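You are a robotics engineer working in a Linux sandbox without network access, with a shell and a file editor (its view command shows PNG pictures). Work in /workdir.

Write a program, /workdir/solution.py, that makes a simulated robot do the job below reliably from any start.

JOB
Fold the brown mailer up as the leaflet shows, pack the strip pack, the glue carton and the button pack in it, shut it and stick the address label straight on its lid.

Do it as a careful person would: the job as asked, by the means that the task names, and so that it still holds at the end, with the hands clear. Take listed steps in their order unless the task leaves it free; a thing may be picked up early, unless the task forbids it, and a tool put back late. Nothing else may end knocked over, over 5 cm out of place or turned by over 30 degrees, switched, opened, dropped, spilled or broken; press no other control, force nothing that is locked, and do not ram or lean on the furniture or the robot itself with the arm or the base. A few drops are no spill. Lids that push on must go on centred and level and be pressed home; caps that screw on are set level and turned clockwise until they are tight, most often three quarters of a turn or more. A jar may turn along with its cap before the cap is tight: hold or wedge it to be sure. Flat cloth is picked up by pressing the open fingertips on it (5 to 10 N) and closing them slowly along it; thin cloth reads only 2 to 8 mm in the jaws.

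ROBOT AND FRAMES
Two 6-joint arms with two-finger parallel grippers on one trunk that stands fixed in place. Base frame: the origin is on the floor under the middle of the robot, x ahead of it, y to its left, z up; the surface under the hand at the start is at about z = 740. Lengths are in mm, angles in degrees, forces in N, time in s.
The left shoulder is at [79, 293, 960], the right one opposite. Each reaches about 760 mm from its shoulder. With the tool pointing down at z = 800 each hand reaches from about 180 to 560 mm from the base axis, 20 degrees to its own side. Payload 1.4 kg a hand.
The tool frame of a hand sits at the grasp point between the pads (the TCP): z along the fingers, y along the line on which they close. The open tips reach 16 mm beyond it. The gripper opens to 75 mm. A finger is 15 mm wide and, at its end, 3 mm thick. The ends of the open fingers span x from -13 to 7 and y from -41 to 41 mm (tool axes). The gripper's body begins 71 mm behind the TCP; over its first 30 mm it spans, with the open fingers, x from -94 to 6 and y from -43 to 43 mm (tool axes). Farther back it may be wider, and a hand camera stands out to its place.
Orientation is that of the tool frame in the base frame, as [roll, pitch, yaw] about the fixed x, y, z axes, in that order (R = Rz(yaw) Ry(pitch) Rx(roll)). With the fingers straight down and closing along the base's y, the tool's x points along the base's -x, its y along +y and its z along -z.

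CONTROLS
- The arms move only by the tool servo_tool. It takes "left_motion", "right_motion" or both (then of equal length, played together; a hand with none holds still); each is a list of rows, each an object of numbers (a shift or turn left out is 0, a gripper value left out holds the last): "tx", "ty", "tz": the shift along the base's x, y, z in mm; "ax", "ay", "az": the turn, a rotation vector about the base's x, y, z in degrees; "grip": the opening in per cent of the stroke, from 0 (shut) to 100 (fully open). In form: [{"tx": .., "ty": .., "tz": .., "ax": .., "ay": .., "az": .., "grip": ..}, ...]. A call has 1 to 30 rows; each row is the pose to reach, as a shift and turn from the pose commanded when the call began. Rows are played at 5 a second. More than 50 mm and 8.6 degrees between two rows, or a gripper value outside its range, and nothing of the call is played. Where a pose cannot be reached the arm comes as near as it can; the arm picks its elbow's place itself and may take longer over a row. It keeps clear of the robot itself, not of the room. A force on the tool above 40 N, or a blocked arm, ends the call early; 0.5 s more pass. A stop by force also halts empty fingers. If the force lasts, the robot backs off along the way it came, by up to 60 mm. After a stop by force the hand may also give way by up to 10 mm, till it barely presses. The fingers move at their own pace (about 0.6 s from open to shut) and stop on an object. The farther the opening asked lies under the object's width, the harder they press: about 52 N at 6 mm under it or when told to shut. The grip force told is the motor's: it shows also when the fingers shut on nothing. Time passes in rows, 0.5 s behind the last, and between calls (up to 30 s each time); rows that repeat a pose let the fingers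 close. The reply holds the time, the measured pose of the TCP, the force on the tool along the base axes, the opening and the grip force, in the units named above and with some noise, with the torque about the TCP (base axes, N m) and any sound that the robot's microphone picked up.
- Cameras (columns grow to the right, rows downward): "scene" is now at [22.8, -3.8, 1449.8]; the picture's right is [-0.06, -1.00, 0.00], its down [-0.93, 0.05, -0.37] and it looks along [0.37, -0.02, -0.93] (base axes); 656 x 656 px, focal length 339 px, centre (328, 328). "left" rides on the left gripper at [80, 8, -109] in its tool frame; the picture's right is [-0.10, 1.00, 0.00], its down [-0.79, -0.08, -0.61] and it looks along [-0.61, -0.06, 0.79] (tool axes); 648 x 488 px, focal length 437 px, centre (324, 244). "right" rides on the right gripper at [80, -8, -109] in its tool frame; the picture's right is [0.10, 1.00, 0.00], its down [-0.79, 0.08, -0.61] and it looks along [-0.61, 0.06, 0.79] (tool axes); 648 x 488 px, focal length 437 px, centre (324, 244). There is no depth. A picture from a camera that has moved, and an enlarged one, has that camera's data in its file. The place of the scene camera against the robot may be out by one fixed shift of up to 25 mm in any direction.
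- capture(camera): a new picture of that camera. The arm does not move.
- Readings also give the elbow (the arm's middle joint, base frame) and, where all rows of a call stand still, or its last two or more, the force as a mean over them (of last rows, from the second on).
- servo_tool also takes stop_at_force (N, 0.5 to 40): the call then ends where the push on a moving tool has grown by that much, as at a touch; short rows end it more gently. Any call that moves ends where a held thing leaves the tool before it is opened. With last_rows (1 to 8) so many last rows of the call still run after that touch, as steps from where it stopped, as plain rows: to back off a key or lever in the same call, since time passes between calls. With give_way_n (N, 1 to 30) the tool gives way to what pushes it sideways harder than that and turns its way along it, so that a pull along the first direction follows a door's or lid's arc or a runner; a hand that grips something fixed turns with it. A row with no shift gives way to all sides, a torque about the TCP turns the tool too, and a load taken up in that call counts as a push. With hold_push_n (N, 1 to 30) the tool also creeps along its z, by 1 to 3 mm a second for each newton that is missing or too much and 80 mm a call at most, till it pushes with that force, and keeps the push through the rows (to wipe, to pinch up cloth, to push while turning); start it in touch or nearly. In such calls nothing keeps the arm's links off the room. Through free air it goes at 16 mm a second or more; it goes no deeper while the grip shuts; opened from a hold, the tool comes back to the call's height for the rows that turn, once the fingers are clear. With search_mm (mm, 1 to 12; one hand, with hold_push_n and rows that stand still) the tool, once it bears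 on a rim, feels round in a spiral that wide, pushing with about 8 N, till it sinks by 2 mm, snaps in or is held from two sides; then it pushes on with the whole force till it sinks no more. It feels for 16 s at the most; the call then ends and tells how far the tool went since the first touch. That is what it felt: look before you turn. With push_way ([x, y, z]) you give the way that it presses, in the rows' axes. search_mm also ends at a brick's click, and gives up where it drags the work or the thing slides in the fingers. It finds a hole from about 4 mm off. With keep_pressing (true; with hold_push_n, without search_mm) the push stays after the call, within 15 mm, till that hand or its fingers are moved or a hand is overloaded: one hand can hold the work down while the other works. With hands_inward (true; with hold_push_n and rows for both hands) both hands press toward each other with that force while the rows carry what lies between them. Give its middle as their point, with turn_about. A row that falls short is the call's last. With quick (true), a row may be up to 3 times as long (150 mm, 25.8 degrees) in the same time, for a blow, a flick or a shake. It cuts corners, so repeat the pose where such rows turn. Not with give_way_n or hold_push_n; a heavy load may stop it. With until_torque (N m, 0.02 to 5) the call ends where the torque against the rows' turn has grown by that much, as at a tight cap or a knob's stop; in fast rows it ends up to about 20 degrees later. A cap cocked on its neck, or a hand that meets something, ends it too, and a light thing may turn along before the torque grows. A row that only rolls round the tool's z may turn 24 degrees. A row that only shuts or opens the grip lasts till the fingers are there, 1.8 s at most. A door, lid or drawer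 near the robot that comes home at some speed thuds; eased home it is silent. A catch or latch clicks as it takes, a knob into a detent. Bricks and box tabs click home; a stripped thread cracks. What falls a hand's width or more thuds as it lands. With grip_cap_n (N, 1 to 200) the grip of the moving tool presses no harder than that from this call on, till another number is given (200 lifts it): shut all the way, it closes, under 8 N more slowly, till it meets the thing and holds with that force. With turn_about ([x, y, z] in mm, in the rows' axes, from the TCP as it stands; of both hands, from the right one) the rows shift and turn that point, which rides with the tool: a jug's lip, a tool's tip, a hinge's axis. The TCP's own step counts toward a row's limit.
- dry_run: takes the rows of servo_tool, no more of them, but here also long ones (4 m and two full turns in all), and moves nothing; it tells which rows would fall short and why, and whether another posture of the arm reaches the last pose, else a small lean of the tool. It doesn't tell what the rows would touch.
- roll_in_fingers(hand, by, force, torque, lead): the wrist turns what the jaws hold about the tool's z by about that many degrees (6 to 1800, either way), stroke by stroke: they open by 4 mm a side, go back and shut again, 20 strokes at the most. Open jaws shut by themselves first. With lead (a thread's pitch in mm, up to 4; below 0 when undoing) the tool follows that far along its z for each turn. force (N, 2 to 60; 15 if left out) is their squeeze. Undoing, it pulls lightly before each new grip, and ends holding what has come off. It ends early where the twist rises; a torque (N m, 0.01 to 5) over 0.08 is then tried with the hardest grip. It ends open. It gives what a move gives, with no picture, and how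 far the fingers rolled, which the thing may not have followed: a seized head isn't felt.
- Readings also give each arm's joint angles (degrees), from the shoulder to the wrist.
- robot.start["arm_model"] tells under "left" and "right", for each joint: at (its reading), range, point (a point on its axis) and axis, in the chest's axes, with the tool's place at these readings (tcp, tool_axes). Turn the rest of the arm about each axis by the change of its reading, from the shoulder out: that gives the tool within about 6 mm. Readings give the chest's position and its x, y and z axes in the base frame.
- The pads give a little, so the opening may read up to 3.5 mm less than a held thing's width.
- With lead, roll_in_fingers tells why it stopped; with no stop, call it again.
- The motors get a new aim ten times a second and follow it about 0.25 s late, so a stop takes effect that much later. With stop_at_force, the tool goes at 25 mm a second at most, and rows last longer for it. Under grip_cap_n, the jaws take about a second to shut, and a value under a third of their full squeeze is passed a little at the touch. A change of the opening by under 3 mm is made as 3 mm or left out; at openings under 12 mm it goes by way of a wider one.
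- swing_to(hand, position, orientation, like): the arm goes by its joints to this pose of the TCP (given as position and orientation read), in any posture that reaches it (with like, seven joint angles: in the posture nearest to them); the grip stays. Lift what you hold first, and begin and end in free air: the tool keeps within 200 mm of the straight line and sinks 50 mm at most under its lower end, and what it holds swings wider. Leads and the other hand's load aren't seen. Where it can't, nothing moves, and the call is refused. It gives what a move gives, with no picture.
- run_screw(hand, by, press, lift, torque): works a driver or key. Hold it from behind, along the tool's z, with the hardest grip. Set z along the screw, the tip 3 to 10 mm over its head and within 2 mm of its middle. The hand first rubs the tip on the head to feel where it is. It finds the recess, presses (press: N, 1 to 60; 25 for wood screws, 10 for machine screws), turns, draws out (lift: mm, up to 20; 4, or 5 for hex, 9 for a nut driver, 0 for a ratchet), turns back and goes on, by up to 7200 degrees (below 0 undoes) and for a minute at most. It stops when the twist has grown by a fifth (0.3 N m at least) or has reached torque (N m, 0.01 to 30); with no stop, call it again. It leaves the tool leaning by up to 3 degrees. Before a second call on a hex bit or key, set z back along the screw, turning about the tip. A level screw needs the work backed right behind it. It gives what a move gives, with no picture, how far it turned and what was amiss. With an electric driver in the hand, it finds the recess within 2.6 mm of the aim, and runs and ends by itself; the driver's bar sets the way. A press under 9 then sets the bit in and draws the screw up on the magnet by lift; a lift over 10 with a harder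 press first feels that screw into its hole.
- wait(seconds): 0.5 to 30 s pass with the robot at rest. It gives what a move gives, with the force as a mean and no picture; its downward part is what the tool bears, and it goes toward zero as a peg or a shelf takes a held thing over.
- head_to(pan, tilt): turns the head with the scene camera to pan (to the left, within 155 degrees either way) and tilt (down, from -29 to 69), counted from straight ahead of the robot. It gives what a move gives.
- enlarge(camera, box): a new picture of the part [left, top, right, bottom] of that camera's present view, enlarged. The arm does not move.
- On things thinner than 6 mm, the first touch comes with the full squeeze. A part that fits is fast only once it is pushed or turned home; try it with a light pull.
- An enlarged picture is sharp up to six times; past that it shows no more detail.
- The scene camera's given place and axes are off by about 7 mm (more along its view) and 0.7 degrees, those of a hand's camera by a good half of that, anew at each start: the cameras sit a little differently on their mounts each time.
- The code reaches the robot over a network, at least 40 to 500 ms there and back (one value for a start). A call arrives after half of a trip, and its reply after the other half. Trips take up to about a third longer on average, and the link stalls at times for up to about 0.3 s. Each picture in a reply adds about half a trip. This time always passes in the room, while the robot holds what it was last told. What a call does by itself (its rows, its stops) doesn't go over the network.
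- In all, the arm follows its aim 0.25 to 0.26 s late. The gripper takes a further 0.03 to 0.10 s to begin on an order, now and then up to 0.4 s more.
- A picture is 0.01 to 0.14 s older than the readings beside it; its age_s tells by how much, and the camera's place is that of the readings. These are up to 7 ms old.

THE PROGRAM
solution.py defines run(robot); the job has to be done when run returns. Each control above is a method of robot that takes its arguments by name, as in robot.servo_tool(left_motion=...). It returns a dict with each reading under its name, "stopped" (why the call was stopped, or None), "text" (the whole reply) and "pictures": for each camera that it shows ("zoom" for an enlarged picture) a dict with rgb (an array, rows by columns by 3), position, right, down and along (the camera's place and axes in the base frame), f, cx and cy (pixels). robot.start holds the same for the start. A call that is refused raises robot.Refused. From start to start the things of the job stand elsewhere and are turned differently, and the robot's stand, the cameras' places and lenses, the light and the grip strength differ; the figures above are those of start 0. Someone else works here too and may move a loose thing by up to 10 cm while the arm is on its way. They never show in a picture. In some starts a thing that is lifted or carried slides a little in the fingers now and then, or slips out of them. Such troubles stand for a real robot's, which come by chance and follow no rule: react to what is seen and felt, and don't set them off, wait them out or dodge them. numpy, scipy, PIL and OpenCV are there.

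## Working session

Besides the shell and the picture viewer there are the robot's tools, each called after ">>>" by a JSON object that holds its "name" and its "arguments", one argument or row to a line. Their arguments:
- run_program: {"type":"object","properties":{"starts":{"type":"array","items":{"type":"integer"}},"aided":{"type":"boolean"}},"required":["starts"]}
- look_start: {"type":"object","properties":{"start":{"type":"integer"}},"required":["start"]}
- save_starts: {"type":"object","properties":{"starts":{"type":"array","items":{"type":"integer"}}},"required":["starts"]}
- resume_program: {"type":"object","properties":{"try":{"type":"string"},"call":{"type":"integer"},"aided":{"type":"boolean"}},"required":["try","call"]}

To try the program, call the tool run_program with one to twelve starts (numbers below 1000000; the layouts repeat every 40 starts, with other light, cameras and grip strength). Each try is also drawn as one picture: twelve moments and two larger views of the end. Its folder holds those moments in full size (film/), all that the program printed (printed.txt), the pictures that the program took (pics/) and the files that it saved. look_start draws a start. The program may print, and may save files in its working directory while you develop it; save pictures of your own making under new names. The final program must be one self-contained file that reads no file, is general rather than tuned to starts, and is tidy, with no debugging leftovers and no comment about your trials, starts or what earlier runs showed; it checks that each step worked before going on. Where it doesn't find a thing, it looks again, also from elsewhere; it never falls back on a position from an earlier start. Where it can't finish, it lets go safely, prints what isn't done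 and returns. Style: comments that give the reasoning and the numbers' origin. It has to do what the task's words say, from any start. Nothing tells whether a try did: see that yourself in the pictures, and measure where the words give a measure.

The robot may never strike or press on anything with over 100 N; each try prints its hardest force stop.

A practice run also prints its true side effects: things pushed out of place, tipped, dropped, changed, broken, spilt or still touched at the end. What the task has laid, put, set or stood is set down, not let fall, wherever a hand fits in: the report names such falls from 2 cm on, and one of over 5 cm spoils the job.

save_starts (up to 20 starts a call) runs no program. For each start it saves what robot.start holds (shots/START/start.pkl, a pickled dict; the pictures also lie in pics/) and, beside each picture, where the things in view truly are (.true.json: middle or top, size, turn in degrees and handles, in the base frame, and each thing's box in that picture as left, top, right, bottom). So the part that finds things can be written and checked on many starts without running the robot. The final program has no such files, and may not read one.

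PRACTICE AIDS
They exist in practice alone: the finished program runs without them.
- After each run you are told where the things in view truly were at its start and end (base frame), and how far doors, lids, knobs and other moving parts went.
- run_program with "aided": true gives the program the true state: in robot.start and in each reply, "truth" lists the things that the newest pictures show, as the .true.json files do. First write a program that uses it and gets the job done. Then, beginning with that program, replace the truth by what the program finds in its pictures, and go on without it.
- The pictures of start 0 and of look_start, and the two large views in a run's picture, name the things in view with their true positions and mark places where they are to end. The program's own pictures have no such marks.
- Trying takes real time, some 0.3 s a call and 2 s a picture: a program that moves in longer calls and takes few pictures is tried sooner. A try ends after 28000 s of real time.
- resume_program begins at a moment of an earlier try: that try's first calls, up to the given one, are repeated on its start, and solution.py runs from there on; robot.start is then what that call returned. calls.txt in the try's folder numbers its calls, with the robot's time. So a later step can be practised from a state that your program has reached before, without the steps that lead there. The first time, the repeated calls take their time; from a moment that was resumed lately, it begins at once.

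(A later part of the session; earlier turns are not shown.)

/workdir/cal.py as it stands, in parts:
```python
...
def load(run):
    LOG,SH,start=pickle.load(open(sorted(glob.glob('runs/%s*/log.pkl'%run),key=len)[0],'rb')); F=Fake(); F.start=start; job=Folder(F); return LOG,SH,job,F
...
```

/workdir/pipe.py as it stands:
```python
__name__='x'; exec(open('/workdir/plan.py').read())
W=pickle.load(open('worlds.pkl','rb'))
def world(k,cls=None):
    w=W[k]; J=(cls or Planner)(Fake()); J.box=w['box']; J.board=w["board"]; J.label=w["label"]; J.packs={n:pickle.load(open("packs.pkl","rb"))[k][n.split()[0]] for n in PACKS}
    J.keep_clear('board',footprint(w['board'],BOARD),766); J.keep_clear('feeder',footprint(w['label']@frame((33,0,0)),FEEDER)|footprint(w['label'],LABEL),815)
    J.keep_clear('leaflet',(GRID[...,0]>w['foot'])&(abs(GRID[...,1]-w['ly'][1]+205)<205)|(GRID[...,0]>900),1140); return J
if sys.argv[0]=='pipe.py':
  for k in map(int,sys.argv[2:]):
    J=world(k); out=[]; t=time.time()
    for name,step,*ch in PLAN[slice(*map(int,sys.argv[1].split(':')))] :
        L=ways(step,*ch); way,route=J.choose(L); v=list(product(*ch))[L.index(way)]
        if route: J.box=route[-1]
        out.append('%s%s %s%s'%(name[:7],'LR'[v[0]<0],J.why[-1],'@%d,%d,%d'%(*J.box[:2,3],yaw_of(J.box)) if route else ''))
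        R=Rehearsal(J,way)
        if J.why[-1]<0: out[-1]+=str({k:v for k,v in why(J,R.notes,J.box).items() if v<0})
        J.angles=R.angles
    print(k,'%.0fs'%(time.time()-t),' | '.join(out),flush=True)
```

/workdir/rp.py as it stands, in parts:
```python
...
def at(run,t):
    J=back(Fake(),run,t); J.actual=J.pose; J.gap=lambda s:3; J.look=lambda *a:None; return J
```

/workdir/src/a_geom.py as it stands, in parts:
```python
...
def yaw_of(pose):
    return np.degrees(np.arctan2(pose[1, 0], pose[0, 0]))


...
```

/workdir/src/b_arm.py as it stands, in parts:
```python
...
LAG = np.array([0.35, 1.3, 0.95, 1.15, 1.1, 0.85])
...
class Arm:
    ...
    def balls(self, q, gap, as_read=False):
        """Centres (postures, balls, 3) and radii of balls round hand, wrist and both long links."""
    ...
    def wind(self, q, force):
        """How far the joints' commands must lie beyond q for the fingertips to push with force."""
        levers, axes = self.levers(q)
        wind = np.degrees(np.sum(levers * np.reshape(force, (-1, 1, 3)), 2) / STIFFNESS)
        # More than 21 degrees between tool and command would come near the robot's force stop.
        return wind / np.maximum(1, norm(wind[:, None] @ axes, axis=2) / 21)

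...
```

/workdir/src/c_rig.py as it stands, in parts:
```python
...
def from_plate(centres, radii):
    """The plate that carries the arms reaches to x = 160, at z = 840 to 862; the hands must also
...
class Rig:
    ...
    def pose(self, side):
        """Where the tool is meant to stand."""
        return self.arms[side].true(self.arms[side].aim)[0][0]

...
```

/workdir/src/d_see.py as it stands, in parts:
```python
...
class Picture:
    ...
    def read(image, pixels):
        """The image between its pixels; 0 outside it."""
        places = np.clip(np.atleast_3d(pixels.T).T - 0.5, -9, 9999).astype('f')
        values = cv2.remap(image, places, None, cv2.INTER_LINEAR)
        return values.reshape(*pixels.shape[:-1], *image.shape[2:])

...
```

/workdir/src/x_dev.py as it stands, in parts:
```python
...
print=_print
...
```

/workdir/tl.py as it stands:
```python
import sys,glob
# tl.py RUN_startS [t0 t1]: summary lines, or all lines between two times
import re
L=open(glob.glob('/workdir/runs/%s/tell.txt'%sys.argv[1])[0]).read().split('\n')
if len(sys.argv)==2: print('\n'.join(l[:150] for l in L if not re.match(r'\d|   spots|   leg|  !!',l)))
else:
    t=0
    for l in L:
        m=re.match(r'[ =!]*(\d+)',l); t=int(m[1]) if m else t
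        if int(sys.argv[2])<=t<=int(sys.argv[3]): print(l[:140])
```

```bash
cd /workdir; cat rp.py tb.py plan.py; for s in 66 43; do echo "## $s"; python3 tl.py 103_start$s; done
```

```text
__name__='x'; import sys; exec(open('/workdir/pipe.py').read())
def at(run,t):
    J=back(Fake(),run,t); J.actual=J.pose; J.gap=lambda s:3; J.look=lambda *a:None; return J
exec(open('/workdir/pipe.py').read())
def tab(step,angles,*choices,**k):
    J=Planner(Fake()); J.angles=angles
    for v in product(*choices):
        print(v); table(J,Rehearsal(J,lambda r:step(r,*v)).notes,**dict(dict(xs=range(320,481,40)),**k))
exec(open('/workdir/dry.py').read())
import time
def A(**k):
    a={}
    for n,v in k.items():
        if n in('front','back','lid','tuck'): a[n]=v
        elif n=='ears': a.update({(w+' ear',s):v for w in('front','back') for s in(1,-1)})
        elif n=='rolled':
            for s in v: a.update({('outer',s):90,('top',s):81,('inner',s):99})
        elif n=='wings':
            for s in v: a[('wing',s)]=100
    return a
UP=dict(front=86,back=86,ears=85); BOX=dict(front=88,back=88,ears=90,rolled=(1,-1))
def chain(j,s,u=-34):
    j.hold(-s,-25,40,lean(15,16),TO_ROBOT,20); j.lift_chain(s,u); j.angles['top',s]=25; j.angles['inner',s]=0; j.raise_side(s); j.roll(s)
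def chain2(j,s,u=-30):
    j.take_wall(-s); j.stay(-s,force=(0,0,-18)); j.lift_chain(s,u); j.angles['top',s]=25; j.angles['inner',s]=0; j.raise_side(s); j.roll(s)
def wing(j,s): j.take_wall(-s,35,-30); j.stay(-s,force=(0,0,-18)); j.fold_wing(s)
STEPS={'crease_back':(lambda j:j.crease_back(1),{}),'raise_lid':(lambda j:j.raise_lid(1),A(back=13)),'front':(lambda j:j.fold_front(1),A(back=86,front=14)),
'bear':(lambda j:j.fold_ear(1,'back'),A(front=80,back=80)),'fear':(lambda j:j.fold_ear(1,'front'),A(front=80,back=75)),
'sfront':(lambda j:(j.hold(-1,-25,40,lean(15,16),TO_ROBOT,20),j.straighten(1,'front')),A(front=70,back=70,ears=83)),
'sback':(lambda j:(j.hold(-1,-25,40,lean(15,16),TO_ROBOT,20),j.straighten(1,'back')),A(front=82,back=70,ears=83)),
'chain':(lambda j:chain(j,1),A(**UP)),'chain2':(lambda j:chain2(j,1),A(**UP,rolled=(-1,))),'wing':(lambda j:wing(j,1),A(**BOX)),
'tuck':(lambda j:j.fold_tuck(1),A(**BOX,wings=(1,-1))),'shut':(lambda j:j.shut(1),A(**BOX,wings=(1,-1),tuck=42))}
def why(J,notes,place):
    m={}
    for n in notes:
        for k,v in J.margins(n,place[None]).items(): m[k]=min(m.get(k,999),v[0])
    return {k:int(v) for k,v in m.items() if v<20}
def table(J,notes,xs=range(300,461,20),ys=range(200,-201,-50),ps=range(-30,31,10)):
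    P=np.array([flat(x,y,p) for x in xs[::-1] for p in ps for y in ys]); t=time.time(); S=J.spare(notes,P).reshape(len(xs),len(ps),len(ys))
    print('','best %d'%S.max(),P[S.argmax()][:2,3],yaw_of(P[S.argmax()]).round(),why(J,notes,P[S.argmax()]))
    for x,r in zip(xs[::-1],S):
        if r.max()>-10: print(x,'|'.join(''.join(' ' if v<=-10 else '.' if v<0 else str(min(9,int(v/5))) for v in q) for q in r))
if __name__=='__main__':
    J=Planner(Fake())
    for n in sys.argv[1:] or STEPS:
        f,a=STEPS[n]; J.angles=a; print(n); table(J,Rehearsal(J,f).notes)
## 66
   calibrated 138.3 [0.6 1.7 4.9]
   138 [402. -24.   8.]   
   218 [386.   1.  -3.]   
== 217.8 Folding back (-1, 12, 10) (17, 18)
   255 [386.   0.  -3.] tilt=11 back=11  
== 254.9 Folding front (1, (205, 10, -28), 0) (26,)
   297 [387.   0.  -3.] front=19  
== 297.0 Folding back (1, (205, 10, -28), (20, 12)) (20,)
   337 [386.  -0.  -3.] tilt=0 back=38  
== 337.1 Folding back (1, (186, 10, -32), (24, 17)) (15,)
   411 [385.  -5.  -4.] back=88 Lbe=-9 Rbe=-9  
== 410.7 Folding front (-1, (10, 75), 72) (16,)
   476 [388.  -5.  -3.] front=70  
== 475.7 Folding ('back ear', 1) (1, 'back') (11,)
   520 [388.  -5.  -3.] back=73 Lbe=85  
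== 519.6 Folding ('front ear', 1) (1, 'front') (16,)
   562 [388.  -5.  -3.] front=60 Lfe=90  
   shift (1, (30, 0)) 31
   589 [391.   8.  11.] front=70  
== 589.2 Folding ('back ear', -1) (-1, 'back') (-8, 12)
   632 [390.   9.  11.] Rbe=83  
== 631.7 Folding ('front ear', -1) (-1, 'front') (16,)
   677 [391.   9.  12.] Rfe=95  
== 676.7 Rolling a side wall (1, (55, 42), 8) (0,)
   747 [384.   5.  12.] front=90 Lout=38 Ltop=38 Linn=2  
Rolling a side wall: an arm was stopped on its way
    788.6  [[0, 6, 4, 6, -5, 1], [0, -2, -1, 1, -1, -1], [-2, 1, 26], [-1, 2, -5]] ["left hand out of reach, approached as far as the arm can: row 3 (
While backing away: an arm was stopped on its way
   807 [335.  87.   2.] front=82 back=87 Lout=90 Ltop=79 Linn=96  
   shift (1, (30, 0)) 32
   842 [384.  27.  -2.] front=69 back=81 Lout=50 Ltop=54 Linn=59  mis[46.  0.]
== 842.4 Rolling a side wall (1, (55, 42), 20) (-3, 26)
   924 [393.  29.  -5.] front=86 back=89 Lout=90 Ltop=81 Linn=99  
   shift (1, (30, 0)) 68
   968 [459.  73. -18.]   
== 967.8 Rolling a side wall (-1, (55, 42), 8) (-4, 16)
   1026 [450.  73. -18.] Rout=39 Rtop=34 Rinn=-0  
   1070 [450.  71. -16.] Rout=89 Rtop=81 Rinn=99  
== 1069.5 Packing the strip pack ('strip pack', -21, 17) (19,)
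   1122 [450.  70. -16.]   
   packed strip pack [ 14.7  55.6 -64.1  62.2]
    strip pack ([488.0, 59.0, 751.0], [125.0, 36.0, 16.0], -106.0, 0, [743.0, 759.0])
== 1121.6 Packing the glue carton ('glue carton', -5, 17) (12,)
   1169 [451.  71. -16.]   
   packed glue carton [-34.   -0.6 -25.   68. ]
    glue carton ([445.0, 94.0, 751.0], [92.0, 30.0, 17.0], -106.0, 0, [743.0, 760.0])
== 1169.2 Packing the button pack ('button pack', 10, np.int64(20)) (30,)
   1218 [451.  71. -16.]   
   packed button pack [-50.5   9.  -77.8 -30.9]
    button pack ([415.0, 23.0, 751.0], [56.0, 42.0, 16.0], -13.0, 0, [743.0, 759.0])
   shift (1, (30, 0)) 58
   1254 [400. -16.   4.]   
== 1254.2 Folding ('wing', 1) (1, (55, 42), 22) (-133, 38)
   1303 [398. -17.   3.] Lwin=102  
   shift (1, (30, 0)) 53
   1339 [344.  69.  -1.]   
== 1338.8 Folding ('wing', -1) (-1, (45, 15), 22) (-21, 37)
   1387 [342.  69.  -1.] Rwin=100  
== 1386.7 Folding tuck (-1, (55, 42), 55) (16,)
   1439 [347.  68.  -1.] tuck=44  
== 1439.3 Shutting the lid (-1, 10, -10, 15) (25,)
   1496 [347.  68.  -1.] lid=94 tuck=85  
   1536 [436.  17.  24.]   
== 1535.7 Laying the label on () (-147, 64)
   1576 [392.  -6.  12.]   
label [ -4.6 -20.7] -0.03722263151993762
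FAILED Failed('an arm was stopped on its way') [2327, 2212, 1867, 1858, 504, 498, 2253, 455, 2260, 491]
stopped in row 2 (left hand): the force on the tool passed its limit at 40 N (the readings are from after the stop); the commanded pose is now the mea
## 43
   calibrated 138.7 [0.7 1.9 3.9]
   139 [359. 140. -23.]   
   217 [394.  78.  -7.]   
== 217.1 Folding back (1, 19, -5) (5, 28)
   255 [395.  77.  -6.] tilt=9 back=9  
   293 [367.  83.   4.]   
== 293.4 Folding front (-1, (205, 10, -28), 0) (-2, 24)
   331 [368.  83.   4.] front=18  
== 331.2 Folding back (1, (205, 10, -28), (20, 12)) (10,)
   371 [367.  83.   4.] tilt=0 back=37  
   408 [423.  48.   3.] back=33  
== 407.8 Folding back (1, (186, 10, -32), (24, 17)) (-34, 11)
   478 [422.  42.   4.] back=88 Lbe=-5 Rbe=-6  
   519 [424.  72.   0.]   
== 518.7 Folding front (-1, (18, 75), 72) (14, 15)
   571 [443.  66.   9.] front=42  
== 571.2 Folding front (-1, (10, 75), 72) (12,)
   626 [445.  66.  10.] front=69  
== 626.2 Folding ('back ear', 1) (1, 'back') (22,)
   666 [445.  65.  10.] back=71 Lbe=83  
== 665.9 Folding ('front ear', 1) (1, 'front') (22,)
   708 [445.  65.  10.] front=61 Lfe=87  
   shift (-1, (55, 42)) 41
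   738 [399.  68.   6.] front=69  
== 737.5 Folding ('back ear', -1) (-1, 'back') (-39, 20)
   780 [400.  68.   6.] back=68 Rbe=87  
== 780.1 Folding ('front ear', -1) (-1, 'front') (29,)
   824 [400.  68.   6.] front=62 Rfe=89  
== 823.6 Rolling a side wall (1, (55, 42), 20) (4,)
   887 [395.  63.   6.] front=90 Lfe=89 Lout=47 Ltop=24 Linn=-0  
   947 [397.  66.   3.] front=86 back=89 Lout=90 Ltop=81 Linn=99  
   shift (1, (30, 0)) 73
   993 [384. 157.  -1.]   
== 992.8 Rolling a side wall (-1, (55, 42), 8) (-24, 14)
   1051 [370. 159.  -1.] Rout=38 Rtop=40 Rinn=-1  
   1094 [368. 158.   3.] Rout=90 Rtop=81 Rinn=99  
== 1094.5 Packing the strip pack ('strip pack', -21, 17) (24,)
   1147 [370. 156.   3.]   
   packed strip pack [ 16.2  53.  -61.1  64.1]
    strip pack ([409.0, 157.0, 751.0], [125.0, 36.0, 16.0], -87.0, 0, [743.0, 759.0])
== 1146.8 Packing the glue carton ('glue carton', -5, np.int64(15)) (11,)
   1204 [366. 156.   4.]   
   packed glue carton [-35.5  -4.  -16.9  75.6]
    glue carton ([350.0, 184.0, 751.0], [92.0, 30.0, 17.0], -87.0, 0, [743.0, 760.0])
== 1204.4 Packing the button pack ('button pack', 10, np.int64(20)) (32,)
   1258 [366. 157.   4.]   
   packed button pack [-55.2   3.6 -77.9 -32.1]
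    button pack ([351.0, 99.0, 751.0], [56.0, 42.0, 16.0], 3.0, 0, [743.0, 759.0])
   shift (1, (30, 0)) 62
   1297 [365.  50.   4.]   
   shift (1, (30, 0)) 66
   1321 [403. -19.   1.]   
== 1321.3 Folding ('wing', 1) (1, (45, 15), 22) (-110, 35)
   1370 [402. -20.   0.] Lwin=83  
   shift (1, (30, 0)) 61
   1404 [410.  83.  -0.]   
   shift (1, (30, 0)) 60
   1428 [438. 128.   4.]   
== 1428.1 Folding ('wing', -1) (-1, (45, 15), 22) (-11, 50)
   1479 [436. 128.   5.] Rwin=100  
== 1479.1 Folding tuck (-1, (55, 42), 40) (23,)
   1528 [434. 128.   5.] tuck=42  
== 1527.7 Shutting the lid (1, 10, -10, 25) (39,)
   1592 [405. 166.  18.] lid=14 tuck=47 Lwin=89  
== 1591.9 Shutting the lid (1, 10, -10, 15) (18,)
   1648 [398. 168.  17.] lid=93 tuck=88  
Laying the label on: the hands cannot reach the mailer to slide it
    1648.0  [[-1, -1, 1, 1, -1, 0], [-1, -1, 1, 1, 1, -1], [6, 2, 1], [5, 0, 2]] []
   1656 [398. 168.  17.]   
Laying the label on: the hands cannot reach the mailer to slide it
    1655.5  [[-1, -1, 1, 1, -1, 0], [-1, -1, 1, 1, 1, -1], [6, 2, 2], [6, 0, 1]] []
   1663 [398. 168.  17.]   
Laying the label on: the hands cannot reach the mailer to slide it
    1662.8  [[-1, -1, 0, 1, -1, 0], [0, -1, 1, 1, 1, -1], [5, 2, 0], [5, -1, 1]] []
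   1670 [398. 168.  17.]   
FAILED Failed('Laying the label on did not work') [2327, 2211, 2140, 436]
```

```bash
cd /workdir; python3 tl.py 103_start66 1496 1600; python3 tl.py 103_start66 745 810; echo; echo 78; python3 tl.py 103_start78 | tail -12;  python3 tl.py 103_start78 930 1020; echo 47; python3 tl.py 103_start47 | tail -12; python3 tl.py 103_start47 1050 1110
```

```text
   1496 [347.  68.  -1.] lid=94 tuck=85  
   spots [ 25  76  74 -25 -76  74] 8
1521 pull 4.0 lag -4  box[367.7  53.    2.9   0. ] Rinn=87
1521 pull 4.1 lag -3 
1522 pull 3.1 lag -9  box[384.   43.    5.3   0. ]
1522 pull 4.0 lag -1 
1524 pull 2.4 lag -6  box[395.   36.    8.5   0. ]
1524 pull 4.7 lag 6 
1525 pull 2.0 lag -4  box[410.3  29.   14.7   0. ]
1525 pull 5.1 lag 4 
1527 pull 2.0 lag -6  box[428.3  20.   21.4   0. ]
1527 pull 4.3 lag -7 
1528 pull 2.0 lag -5  box[437.3  14.7  23.6   0. ]
1528 pull 4.1 lag -2 
   1536 [436.  17.  24.]   
   leg [417.2  23.2  26.9] [436.   17.3  23.7]
== 1535.7 Laying the label on () (-147, 64)
1544 before [-1.6  2.2 -1.2]
1546 at label [-2.3  2.1 -1.4]
1547 gripped 0.30 [ 5.6 -1.2 12.4]
1551 lifted [ 1.2  1.  -2.8]
1558 above [-3.8 -0.4 -5.1]
1560 touch [-2.1 -0.6 -3.3]
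1564 low [ 0.8 -0.2  1.6] box[439.1  15.3  23.7   0. ]
1568 out [-0.7  0.  -1. ] box[416.    0.6  18.8   0. ]
   1576 [392.  -6.  12.]   
label [ -4.6 -20.7] -0.03722263151993762
  !! 1584.5 stopped in row 2 (left hand): the force on the tool passed its limit at 40 N (the readings are from after the 
FAILED Failed('an arm was stopped on its way') [2327, 2212, 1867, 1858, 504, 498, 2253, 455, 2260, 491]
stopped in row 2 (left hand): the force on the tool passed its limit at 40 N (the readings are from after the stop); the commanded pose is n
746 eased [-4.6  2.3 -6.2] F19 Linn=11 Ltop=30 Lout=37 Lbe=84
747 off [ 3.1 -0.7  2.3] F20 back=69
   747 [384.   5.  12.] front=90 Lout=38 Ltop=38 Linn=2  
754 before [-4.8  4.9 -6.5] F18
756 load 0.5 [-3.5  1.9 -5. ] F20 back=76
758 load 0.2 [-2.2  3.  -5.4] F20 Lwin=2
759 load 0.2 [ 0.9  3.6 -3.2] F19 Lwin=5 Lbe=88
761 back [-3.7 -1.3 -1.3] F18 Lwin=1 Lbe=84 back=88
763 out [-2.3  0.7 -5. ] F18
769 beside [-5.8  3.1 -3.2] F19
771 v122 z102 [ 0.5 -7.8  0.9] F18 Ltop=34 Lout=76 Lbe=88
774 v70 z97 [-0.7 -2.7 -3.9] F20 Ltop=56 Linn=20 Lout=90 Lbe=90
776 v62 z56 [-3.2  1.6 -2.5] F19 Ltop=97 Linn=29
778 v78 z21 [-11.4   2.1  -5.5] F19 Linn=65 back=86
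781 v98 z14 [-8.2 -3.4  5.4] F19 Linn=99 Lfe=92 Ltop=73
787 gap 14.1 20N [-7.  -3.5  6.7] box[386.    1.9  11.3   0. ] Linn=105 Ltop=70 front=83
  !! 788.6 left hand out of reach, approached as far as the arm can: row 3 (row 3: the arm would meet the robot's body; short by 7.0 mm and 
Rolling a side wall: an arm was stopped on its way
    788.6  [[0, 6, 4, 6, -5, 1], [0, -2, -1, 1, -1, -1], [-2, 1, 26], [-1, 2, -5]] ["left hand out of reach, approached as far as the arm ca
  !! 790.9 left hand out of reach, approached as far as the arm can: row 1 (row 1: the arm would meet the robot's body; short by 23.0 mm and
While backing away: an arm was stopped on its way
   807 [335.  87.   2.] front=82 back=87 Lout=90 Ltop=79 Linn=96  

78
== 729.4 Folding ('front ear', 1) (1, 'front') (28,)
   776 [388.  40.   7.] front=60 Lfe=88  
== 775.9 Folding ('back ear', -1) (-1, 'back') (13,)
   820 [389.  40.   7.] Rbe=86  
== 819.5 Folding ('front ear', -1) (-1, 'front') (13,)
   866 [389.  40.   7.] Rfe=89  
== 865.9 Rolling a side wall (1, (55, 42), 8) (11,)
   939 [391.  38.   7.] front=90 Lout=41 Ltop=32 Linn=0  
Rolling a side wall: an arm was stopped on its way
    986.2  [[0, 6, 4, 7, -1, -1], [0, -2, -1, 1, -1, -1], [4, -1, 27], [-2, 2, -5]] ["left hand out of reach, approached as far as the arm can: row 3 
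While backing away: an arm was stopped on its way
FAILED Failed('the mailer is not to be made out') [2327, 2184, 2151, 2313, 1129, 436]
930 load 3.4 [-1.2 -2.2  0. ] F23 Linn=10 Ltop=12 Lout=90 Lbe=92
932 load 3.2 [-0.6 -0.9 -0.5] F22 Linn=12 Ltop=25 Lbe=94
933 load 3.3 [-0.4  1.2 -0.5] F21 Ltop=40 Lbe=96
934 load 5.1 [-0.6  4.5  2.2] F21 Linn=22
937 eased [ 2.2  1.9 -4.2] F22 Linn=8 Ltop=26 Lfe=87 Lout=39 Lbe=86
939 off [4.8 0.2 0.7] F23 back=68
   939 [391.  38.   7.] front=90 Lout=41 Ltop=32 Linn=0  
947 before [-5.7 -0.1  1. ] F22
950 load 0.2 [-4.5  0.5 -4.1] F22 lid=2
952 load 0.1 [-0.9  0.7 -3.7] F22 back=90
954 load 0.3 [ 1.8  0.9 -3.2] F22 Lwin=5 Lbe=88
956 back [0.3 0.3 0.6] F21 Lwin=0 Lbe=86 back=86
958 out [ 1.6 -0.6 -5.1] F21
964 beside [-5.6 -0.7 -3.6] F21
967 v122 z102 [-0.2 -7.1  0.6] F23 Ltop=28 Lout=78 Lfe=89 Lbe=88
969 v70 z97 [-2.5 -0.2 -2.8] F21 Ltop=53 Linn=16 Lout=90 Lbe=90
972 v62 z56 [-6.1  3.6 -4.5] F23 Ltop=99 Linn=26
974 v78 z21 [-14.1   3.4  -9. ] F21 Linn=64
976 v98 z14 [-12.   -3.    0.6] F22 Linn=97 Lfe=92 Ltop=74
984 gap 16.5 22N [-11.1  -2.9   1.6] box[390.   38.3   6.4   0. ] Linn=101 Ltop=72
  !! 986.2 left hand out of reach, approached as far as the arm can: row 3 (row 3: the arm would meet the robot's body; short by 7.0 mm and 
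Rolling a side wall: an arm was stopped on its way
    986.2  [[0, 6, 4, 7, -1, -1], [0, -2, -1, 1, -1, -1], [4, -1, 27], [-2, 2, -5]] ["left hand out of reach, approached as far as the arm c
  !! 988.8 left hand out of reach, approached as far as the arm can: row 1 (row 1: the arm would meet the robot's body; short by 21.0 mm and
While backing away: an arm was stopped on its way
FAILED Failed('the mailer is not to be made out') [2327, 2184, 2151, 2313, 1129, 436]
47
== 834.2 Rolling a side wall (1, (55, 42), 20) (15,)
   899 [388.  -4.  -6.] front=90 Lout=49 Ltop=20 Linn=-0  
   957 [394.  -0. -10.] back=89 Lout=90 Ltop=81 Linn=99  
   shift (1, (55, 42)) 69
   1007 [364.  74.  -2.]   
== 1007.2 Rolling a side wall (-1, (55, 42), 8) (-24, 12)
   1070 [350.  77.  -1.] Rout=39 Rtop=34 Rinn=1  
Rolling a side wall: an arm was stopped on its way
    1097.5  [[0, -1, -1, 1, -1, -1], [0, 5, 4, 9, -3, -1], [-1, -1, -4], [3, 2, 14]] ["right hand out of reach, approached as far as the arm can: row 
While backing away: an arm was stopped on its way
FAILED Failed('an arm was stopped on its way') [2327, 2184, 2150, 585, 581, 2253, 455, 2260, 491]
None ['left_force: [-5.5, -3.3, -1.9]', 'left_joint angles: [-19.5, -3.5, 0.0, 116.2, 49.3, 84.3, -15.9]', 'right_force: [2.8, 0.3, 16.2]', 'right_joi
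1050 under [-5.2 -0.5 -1.5] Rout=-3
1054 down [-11.1   5.9  -5.5] F25 box[360.9  77.2  -1.    0. ] Rinn=2 front=91 Rtop=3 Rout=5
1055 load 0.3 [-0.4  3.5  2.8] F22 Rinn=9 Rtop=10 Rout=17
1056 load 0.5 [ 1.9 -0.3 -1.8] F22 Rinn=12 Rtop=13 Rout=31
1058 load 0.8 [ 2.2 -3.8 -0.5] F21 Rout=46
1059 load 0.7 [ 1.5  1.3 -1.2] F24 Rinn=8 Rtop=8 Rout=67
1060 load 0.7 [ 0.2 -0.1 -0.1] F23 Rinn=5 Rtop=6 Rout=85
1062 load 3.2 [-0.3  4.4  0.6] F23 Rinn=10 Rtop=13 Rout=90
1063 load 3.7 [-0.6 -1.   2.4] F23 Rinn=12 Rtop=16
1065 load 4.1 [0.3 0.5 1.8] F23 Rtop=38
1066 load 4.2 [-0.3  0.1  0.2] F23 Rtop=58
1068 eased [-3.4 -3.5 -9.1] F24 Rinn=0 Rtop=35 Rout=39
1070 off [4.  1.4 3.4] F24
   1070 [350.  77.  -1.] Rout=39 Rtop=34 Rinn=1  
1077 beside [-5.  -0.6 -3.5] F22
1079 v122 z102 [ 1.1 10.8  4.2] F22 Rtop=41 Rout=76
1082 v70 z97 [-2.6  5.8 -4.7] F21 Rtop=68 Rinn=6 Rout=90 Rbe=90
1084 v62 z56 [-6.6 -0.7 -3.5] F23 Rtop=99 Rinn=26
1086 v78 z21 [-12.9  -0.9  -7.5] F21 Rinn=63
1089 v98 z14 [-10.2   3.2   4.1] F23 Rinn=102 Rtop=71
1096 gap 8.8 20N [-2.8  4.4  8.2] box[368.6  80.9  -0.2   2. ] Rinn=109
  !! 1097.5 right hand out of reach, approached as far as the arm can: row 4 (row 4: the arm would meet the robot's body; short by 5.0 mm an
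Rolling a side wall: an arm was stopped on its way
    1097.5  [[0, -1, -1, 1, -1, -1], [0, 5, 4, 9, -3, -1], [-1, -1, -4], [3, 2, 14]] ["right hand out of reach, approached as far as the arm
  !! 1101.9 heard: click, click
  !! 1102.8 right hand out of reach, approached as far as the arm can: row 1 (row 1: the arm would meet the robot's body; short by 23.0 mm a
While backing away: an arm was stopped on its way
  !! 1108.0 right hand out of reach, approached as far as the arm can: row 2 (row 2: the arm would meet the robot's body; short by 34.0 mm a
FAILED Failed('an arm was stopped on its way') [2327, 2184, 2150, 585, 581, 2253, 455, 2260, 491]
None ['left_force: [-5.5, -3.3, -1.9]', 'left_joint angles: [-19.5, -3.5, 0.0, 116.2, 49.3, 84.3, -15.9]', 'right_force: [2.8, 0.3, 16.2]', 
```

```bash
cd /workdir; cat src/b_arm.py; grep -n "short" runs/103_start78/tell.txt runs/103_start47/tell.txt runs/103_start40/tell.txt| cut -c1-420
```

```text
# ---------------------------------------------------------------- one arm

JOINTS = [0, 1, 3, 4, 5, 6]     # the third of the seven readings is no joint
TIP = 16.0                      # the fingertips lie this far beyond the TCP
# Friction makes each joint trail its command by this much (measured in free moves).
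LAG = np.array([0.35, 1.3, 0.95, 1.15, 1.1, 0.85])
# N m per radian with which the joints pull toward their command.
STIFFNESS = np.array([80, 80, 80, 10, 10, 10.0])
NOTHING = np.zeros((0, 3))


def hand_balls(gap):
    """Balls (x, y, z, radius) in the tool frame that cover the gripper and its camera."""
    balls = [(x, y, -63, 14) for x in (-82, -57, -31, -6) for y in (-32, -11, 11, 32)]
    balls += [(-44, 0, -95, 32), (-44, 0, -125, 32), (-80, 0, -90, 20), (-44, 0, -166, 40),
              (80, 0, -115, 20), (45, 0, -115, 9), (15, 0, -115, 9)]
    # A finger is a wedge: straight on the camera's side, sloping at 45 degrees on the other.
    for z, back, thick, count in ((14, -4, 2.5, 2), (6, -12, 4, 2), (-4, -22, 7, 3),
                                  (-14, -33, 12, 3), (-26, -48, 17, 3), (-41, -85, 24, 4)):
        balls += [(x, side * (gap + thick) / 2, z, thick / 2) for side in (1, -1)
                  for x in np.linspace(back + thick / 2, 7 - thick / 2, count)]
    return np.array(balls, float)


class Arm:
    """Kinematics of one arm, for many postures at once, as it is read and as it truly stands."""

    load = NOTHING      # corners of what the hand carries, in the tool frame
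    adrift = True       # whether its command is known only roughly
    push = 0            # how hard it is told to push
    effort = 1.0        # and the share of that push which the robot allows

    def __init__(self, side, start):
        self.name = 'left' if side == LEFT else 'right'
        model, chest = start['arm_model'][self.name], np.array(start['chest position'])
        self.zero = np.array(model['at'])[JOINTS]
        self.limits = np.array(model['range'])[JOINTS].T
        self.points = np.array(model['point'])[JOINTS] + chest
        self.axes = np.array([unit(model['axis'][j]) for j in JOINTS])
        self.home = frame(model['tcp'] + chest, turn(turn_vector(np.array(model['tool_axes']).T)))
        # Rows: joint offsets, sag per N m of weight, shift and turn of the foot and of the camera.
        self.error = np.zeros((4, 6))
        self.gap = start[self.name + '_finger_gap']
        self.resync(start)

    def joints(self, reading):
        return np.array(reading[self.name + '_joint angles'])[JOINTS]

    def resync(self, reading):
        """Take the command to be where the arm stands."""
        self.aim, self.drag = self.joints(reading), np.zeros(6)
        self.ordered = (self.aim, 0)
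        self.command = self.nominal(self.aim)[0][0]

    def nominal(self, q):
        """Tool poses, joint points and joint axes by the robot's own model."""
        q = np.atleast_2d(q)
        spin, shift = np.tile(np.eye(3), (len(q), 1, 1)), np.zeros((len(q), 3))
        points, axes = [], []
        for point, axis, angle in zip(self.points, self.axes, (q - self.zero).T):
            points.append(spin @ point + shift)
            axes.append(spin @ axis)
            skew = np.cross(np.eye(3), axis)
            spin = spin @ (np.eye(3) + sin(angle)[:, None, None] * skew
                           + (1 - cos(angle))[:, None, None] * (skew @ skew))
            shift = points[-1] - spin @ point
        poses = np.tile(np.eye(4), (len(q), 1, 1))
        poses[:, :3, :3], poses[:, :3, 3] = spin, shift
        return poses @ self.home, np.stack(points, 1), np.stack(axes, 1)

    def true(self, q, error=None):
        """The same with the calibrated errors."""
        offset, sag, foot = (self.error if error is None else error)[:3]
        poses, points, axes = self.nominal(q)
        # Rough masses (kg) of the links beyond each joint: only the load's shape matters.
        centres = [points[:, 1:3].mean(1), points[:, 2:4].mean(1), points[:, 4], points[:, 5],
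                   (poses @ [-35, 0, -100, 1])[:, :3]]
        weight = np.zeros((len(poses), 6))
        for last, (mass, centre) in enumerate(zip((1.2, 0.9, 0.45, 0.4, 0.75), centres), 2):
            lever = np.cross(axes[:, :last], centre[:, None] - points[:, :last])
            weight[:, :last] -= 9.81e-3 * mass * lever[..., 2]
        poses, points, axes = self.nominal(q + offset + sag * weight)
        base = frame(self.points[0] + foot[:3], turn(foot[3:])) @ frame(-self.points[0])
        return base @ poses, carry(base, points), axes @ base[:3, :3].T

    def camera(self, q, given, error=None):
        """The true pose of the hand's camera, from the one that comes with its picture."""
        error = self.error if error is None else error
        return nudged(np.squeeze(self.true(q, error)[0] @ inv(self.nominal(q)[0])) @ given, error[3])

    def solve(self, goals):
        """Joint readings at which the tool truly has these poses, and by how much it misses."""
        goals = np.array(goals)
        out = goals[:, :2, 3] - self.points[0, :2]
        q = np.tile([0, 35, 90, 50, 90, 0.0], (len(goals), 1))
        q[:, 0] = -np.degrees(np.arctan2(out[:, 1], out[:, 0]))
        short, busy = np.full(len(q), np.inf), np.arange(len(q))
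        for _ in range(30):
            poses, points, axes = self.true(q[busy])
            twist = turn_vector(goals[busy, :3, :3] @ poses[:, :3, :3].transpose(0, 2, 1))
            # A degree of twist counts like 3 mm.
            miss = np.hstack([goals[busy, :3, 3] - poses[:, :3, 3], 3 * twist])
            slope = np.concatenate([np.radians(np.cross(axes, poses[:, None, :3, 3] - points)),
                                    3 * axes], 2)
            step = np.linalg.solve(slope @ slope.transpose(0, 2, 1) + 0.02 * np.eye(6),
                                   slope @ miss[..., None])[..., 0]
            step /= np.maximum(1, np.abs(step).max(1, keepdims=True) / 30)
            moved = np.clip(q[busy] + step, self.limits[0] + 3, self.limits[1] - 3) - q[busy]
            q[busy], short[busy] = q[busy] + moved, norm(miss, axis=1)
            busy = busy[np.abs(moved).max(1) > 0.05]
            if not len(busy):
                break
        return q, short

    def slack(self, q, miss):
        """How far these postures are from the joints' limits, a degree counting like 3 mm.
        A nearly straight elbow is hard to steer."""
        angles = np.minimum(q - self.limits[0] - (4, 4, 22, 4, 4, 4), self.limits[1] - 4 - q).min(1)
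        return np.where(miss > 1, -10 - miss, 3 * angles)

    def balls(self, q, gap, as_read=False):
        """Centres (postures, balls, 3) and radii of balls round hand, wrist and both long links."""
        poses, points, axes = self.nominal(q) if as_read else self.true(q)
        hand = np.vstack([hand_balls(gap), np.insert(self.load, 3, 4, 1)])
        motor = points[:, 4] - 27 * axes[:, 4]
        links = [points[:, j] + share * (points[:, j - 1] - points[:, j])
                 for j in (3, 2) for share in (0, 0.2, 0.4, 0.6, 0.8)]
        centres = hand[:, :3] @ poses[:, :3, :3].transpose(0, 2, 1) + poses[:, None, :3, 3]
        centres = np.concatenate([centres, np.stack([points[:, 4], motor, *links], 1)], 1)
        return centres, np.r_[hand[:, 3], 38, 40, [45] * len(links)]

    def levers(self, q):
        """Metres that the fingertips move for a radian of each joint, and the joints' axes."""
        poses, points, axes = self.nominal(q)
        return np.cross(axes, (poses @ [0, 0, TIP, 1])[:, None, :3] - points) / 1000, axes

    def give(self, way):
        """Millimetres by which a newton along this direction holds the fingertips back."""
        return 1000 * np.sum((self.levers(self.aim)[0] @ way) ** 2 / STIFFNESS)

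    def wind(self, q, force):
        """How far the joints' commands must lie beyond q for the fingertips to push with force."""
        levers, axes = self.levers(q)
        wind = np.degrees(np.sum(levers * np.reshape(force, (-1, 1, 3)), 2) / STIFFNESS)
        # More than 21 degrees between tool and command would come near the robot's force stop.
        return wind / np.maximum(1, norm(wind[:, None] @ axes, axis=2) / 21)

    def order(self, q, force):
        """Aim at the posture q, the fingertips pushing with force: the joints' commands for that
        in free air, and what the push adds to them."""
        # A joint that has moved 0.1 degrees one way is sliding that way against its friction.
        self.drag = np.clip(self.drag + (q - self.aim) / 0.1, -1, 1)
        self.aim, self.push = q, norm(force)
        self.effort = self.effort if self.push else 1.0
        self.ordered = (q + LAG * self.drag, self.wind(q, force)[0])
        return self.ordered

    def pose_for(self, free, wind):
        return self.nominal(np.clip(free + self.effort * wind, self.limits[0] + 0.3, self.limits[1] - 0.3))[0][0]

    def overdone(self, why):
        """Whether this stop only means that the push it was told to give is more than the robot allows."""
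        least = 6 if f'({self.name} hand): the arm was blocked' in why else 12 if f'({self.name} hand): the force' in why else np.inf
        return self.push > least and self.effort > 0.6

    def row(self, pose, gap):
        """The row of servo_tool that commands this pose."""
        change = np.r_[pose[:3, 3] - self.command[:3, 3],
                       turn_vector(pose[:3, :3] @ self.command[:3, :3].T)]
        row = dict(zip(('tx', 'ty', 'tz', 'ax', 'ay', 'az'), change.tolist()))
        if gap is not None:
            row['grip'] = float(np.clip(gap / 0.75, 0, 100))
        return row
runs/103_start78/tell.txt:183:  !! 986.2 left hand out of reach, approached as far as the arm can: row 3 (row 3: the arm would meet the robot's body; short by 7.0 mm and 1.0 degrees)
runs/103_start78/tell.txt:185:    986.2  [[0, 6, 4, 7, -1, -1], [0, -2, -1, 1, -1, -1], [4, -1, 27], [-2, 2, -5]] ["left hand out of reach, approached as far as the arm can: row 3 (row 3: the arm would meet the robot's body; short by 7.0 mm and 1.0 degrees)"]
runs/103_start78/tell.txt:186:  !! 988.8 left hand out of reach, approached as far as the arm can: row 1 (row 1: the arm would meet the robot's body; short by 21.0 mm and 1.0 degrees)
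runs/103_start47/tell.txt:236:  !! 1097.5 right hand out of reach, approached as far as the arm can: row 4 (row 4: the arm would meet the robot's body; short by 5.0 mm and 1.0 degrees)
runs/103_start47/tell.txt:238:    1097.5  [[0, -1, -1, 1, -1, -1], [0, 5, 4, 9, -3, -1], [-1, -1, -4], [3, 2, 14]] ["right hand out of reach, approached as far as the arm can: row 4 (row 4: the arm would meet the robot's body; short by 5.0 mm and 1.0 degrees)"]
runs/103_start47/tell.txt:240:  !! 1102.8 right hand out of reach, approached as far as the arm can: row 1 (row 1: the arm would meet the robot's body; short by 23.0 mm and 1.0 degrees)
runs/103_start47/tell.txt:242:  !! 1108.0 right hand out of reach, approached as far as the arm can: row 2 (row 2: the arm would meet the robot's body; short by 34.0 mm and 1.0 degrees)
runs/103_start47/tell.txt:244:None ['left_force: [-5.5, -3.3, -1.9]', 'left_joint angles: [-19.5, -3.5, 0.0, 116.2, 49.3, 84.3, -15.9]', 'right_force: [2.8, 0.3, 16.2]', 'right_joint angles: [50.7, 30.4, 0.0, 122.3, -1.4, 116.4, 46.2]', "right hand out of reach, approached as far as the arm can: row 2 (row 2: the arm would meet the robot's body; short by 34.0 mm and 1.0 degrees)", "right joints allow a turn about the
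```

```bash
cd /workdir; cat > t36.py <<'E'
exec(open('/workdir/rp.py').read())
for run,t,s in (('103_start78',984.5,1),('103_start47',1096.2,-1),('103_start66',787.2,1),('103_start43',937,1),('103_start43',1085,-1)):
    S=pickle.load(open(f'runs/{run}/states.pkl','rb')); k=max(x for x in S if x<t); J=at(run,k); a=J.arms[s]
    print(run,k,J.box[:2,3],yaw_of(J.box).round(),J.pose(s)[:3,3])
    for f in (16,24,25):
        q=np.clip(a.aim+LAG*a.drag+a.wind(a.aim,(0,0,-f))[0],a.limits[0]+.3,a.limits[1]-.3)
        c,r=a.balls(q,0,as_read=True); x,y,z=c[0].T
        plate = np.hypot(np.maximum(x - 160, 0), np.maximum(np.abs(z - 851) - 11, 0)) - r
        i=plate[:-5].argmin(); print('  ',f,q,from_plate(c,r),i-len(r),c[0,i],r[i],'wrist',c[0,-12],c[0,-11], 'nolag',from_plate(*a.balls(a.aim+a.wind(a.aim,(0,0,-f))[0],0,as_read=True)))
E
python3 t36.py
```

```text
103_start78 984.3 [390.9  38. ] 7.0 [387.3 143.4 767.8]
   16 [ 32.   28.2 139.9  -4.3 107.7  35.2] [37.5] -49 [199.5 151.1 798.2] 20.0 wrist [325.2 134.5 905.4] [303.2 148.2 897.9] nolag [39.1]
   24 [ 32.   29.3 140.6  -1.9 106.8  35.1] [29.4] -49 [186.2 158.2 798.1] 20.0 wrist [319.  138.4 895.8] [296.6 152.3 890.2] nolag [30.8]
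   25 [ 32.   29.3 140.6  -1.9 106.8  35.1] [29.4] -49 [186.2 158.2 798.1] 20.0 wrist [319.  138.4 895.8] [296.6 152.3 890.2] nolag [30.8]
103_start47 1096.1 [350.   77.3] -1.0 [357.2 -27.9 767.8]
   16 [ 50.9  34.9 125.2   4.7 114.4  46.2] [33.3] -49 [182.7 -52.8 791.8] 20.0 wrist [292.  -14.1 905.4] [308.4   6.1 912.5] nolag [36.6]
   24 [ 50.9  35.8 125.8   6.3 113.5  46.2] [32.4] -49 [174.5 -61.  789.7] 20.0 wrist [288.6 -18.2 896.9] [305.2   2.3 902.5] nolag [36.]
   25 [ 50.9  35.8 125.8   6.3 113.5  46.2] [32.4] -49 [174.5 -61.  789.7] 20.0 wrist [288.6 -18.2 896.9] [305.2   2.3 902.5] nolag [36.]
103_start66 785.6 [383.9   4.9] 12.0 [372.3 109.7 767.8]
   16 [ 38.9  32.3 131.4   3.8 112.7  41. ] [42.2] -49 [203.3 113.3 795.4] 20.0 wrist [326.   85.4 901. ] [305.5 101.9 895.2] nolag [44.6]
   24 [ 38.9  34.3 132.7   7.  110.   41.1] [31.4] -49 [182.5 125.3 793.7] 20.0 wrist [316.3  93.2 883.4] [295.4 110.  880.5] nolag [34.4]
   25 [ 38.9  34.4 132.7   7.1 110.   41.1] [31.2] -49 [181.9 125.6 793.7] 20.0 wrist [316.   93.4 882.9] [295.1 110.3 880.2] nolag [34.2]
103_start43 935.2 [394.6  63. ] 6.0 [393.3 168.4 847.8]
   16 [ 26.3  11.7 134.4  16.6 103.   24.8] [40.7] -49 [215.9 179.2 885.6] 20.0 wrist [346.9 158.3 989.8] [323.7 169.7 981.8] nolag [34.6]
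   24 [ 26.3  12.5 135.   18.4 102.6  24.8] [31.9] -49 [206.7 183.2 884.7] 20.0 wrist [343.  160.2 981.3] [319.5 171.7 974.7] nolag [25.4]
   25 [ 26.3  12.5 135.   18.4 102.6  24.8] [31.9] -49 [206.7 183.2 884.7] 20.0 wrist [343.  160.2 981.3] [319.5 171.7 974.7] nolag [25.4]
103_start43 1083.0 [369.6 158.8] -1.0 [376.7  53.6 847.8]
   16 [ 54.2  39.3  94.5  36.6 114.8  50.2] [34.6] -49 [214.4  24.8 866.7] 20.0 wrist [327.2  70.2 972. ] [342.8  91.8 976.5] nolag [31.3]
   24 [ 54.2  40.6  95.4  38.3 113.5  50.2] [25.8] -49 [205.8  16.1 860.1] 20.0 wrist [324.3  66.1 956.6] [340.   87.9 959.3] nolag [22.4]
   25 [ 54.2  40.6  95.4  38.3 113.5  50.2] [25.8] -49 [205.8  16.1 860.1] 20.0 wrist [324.3  66.1 956.6] [340.   87.9 959.3] nolag [22.4]
```

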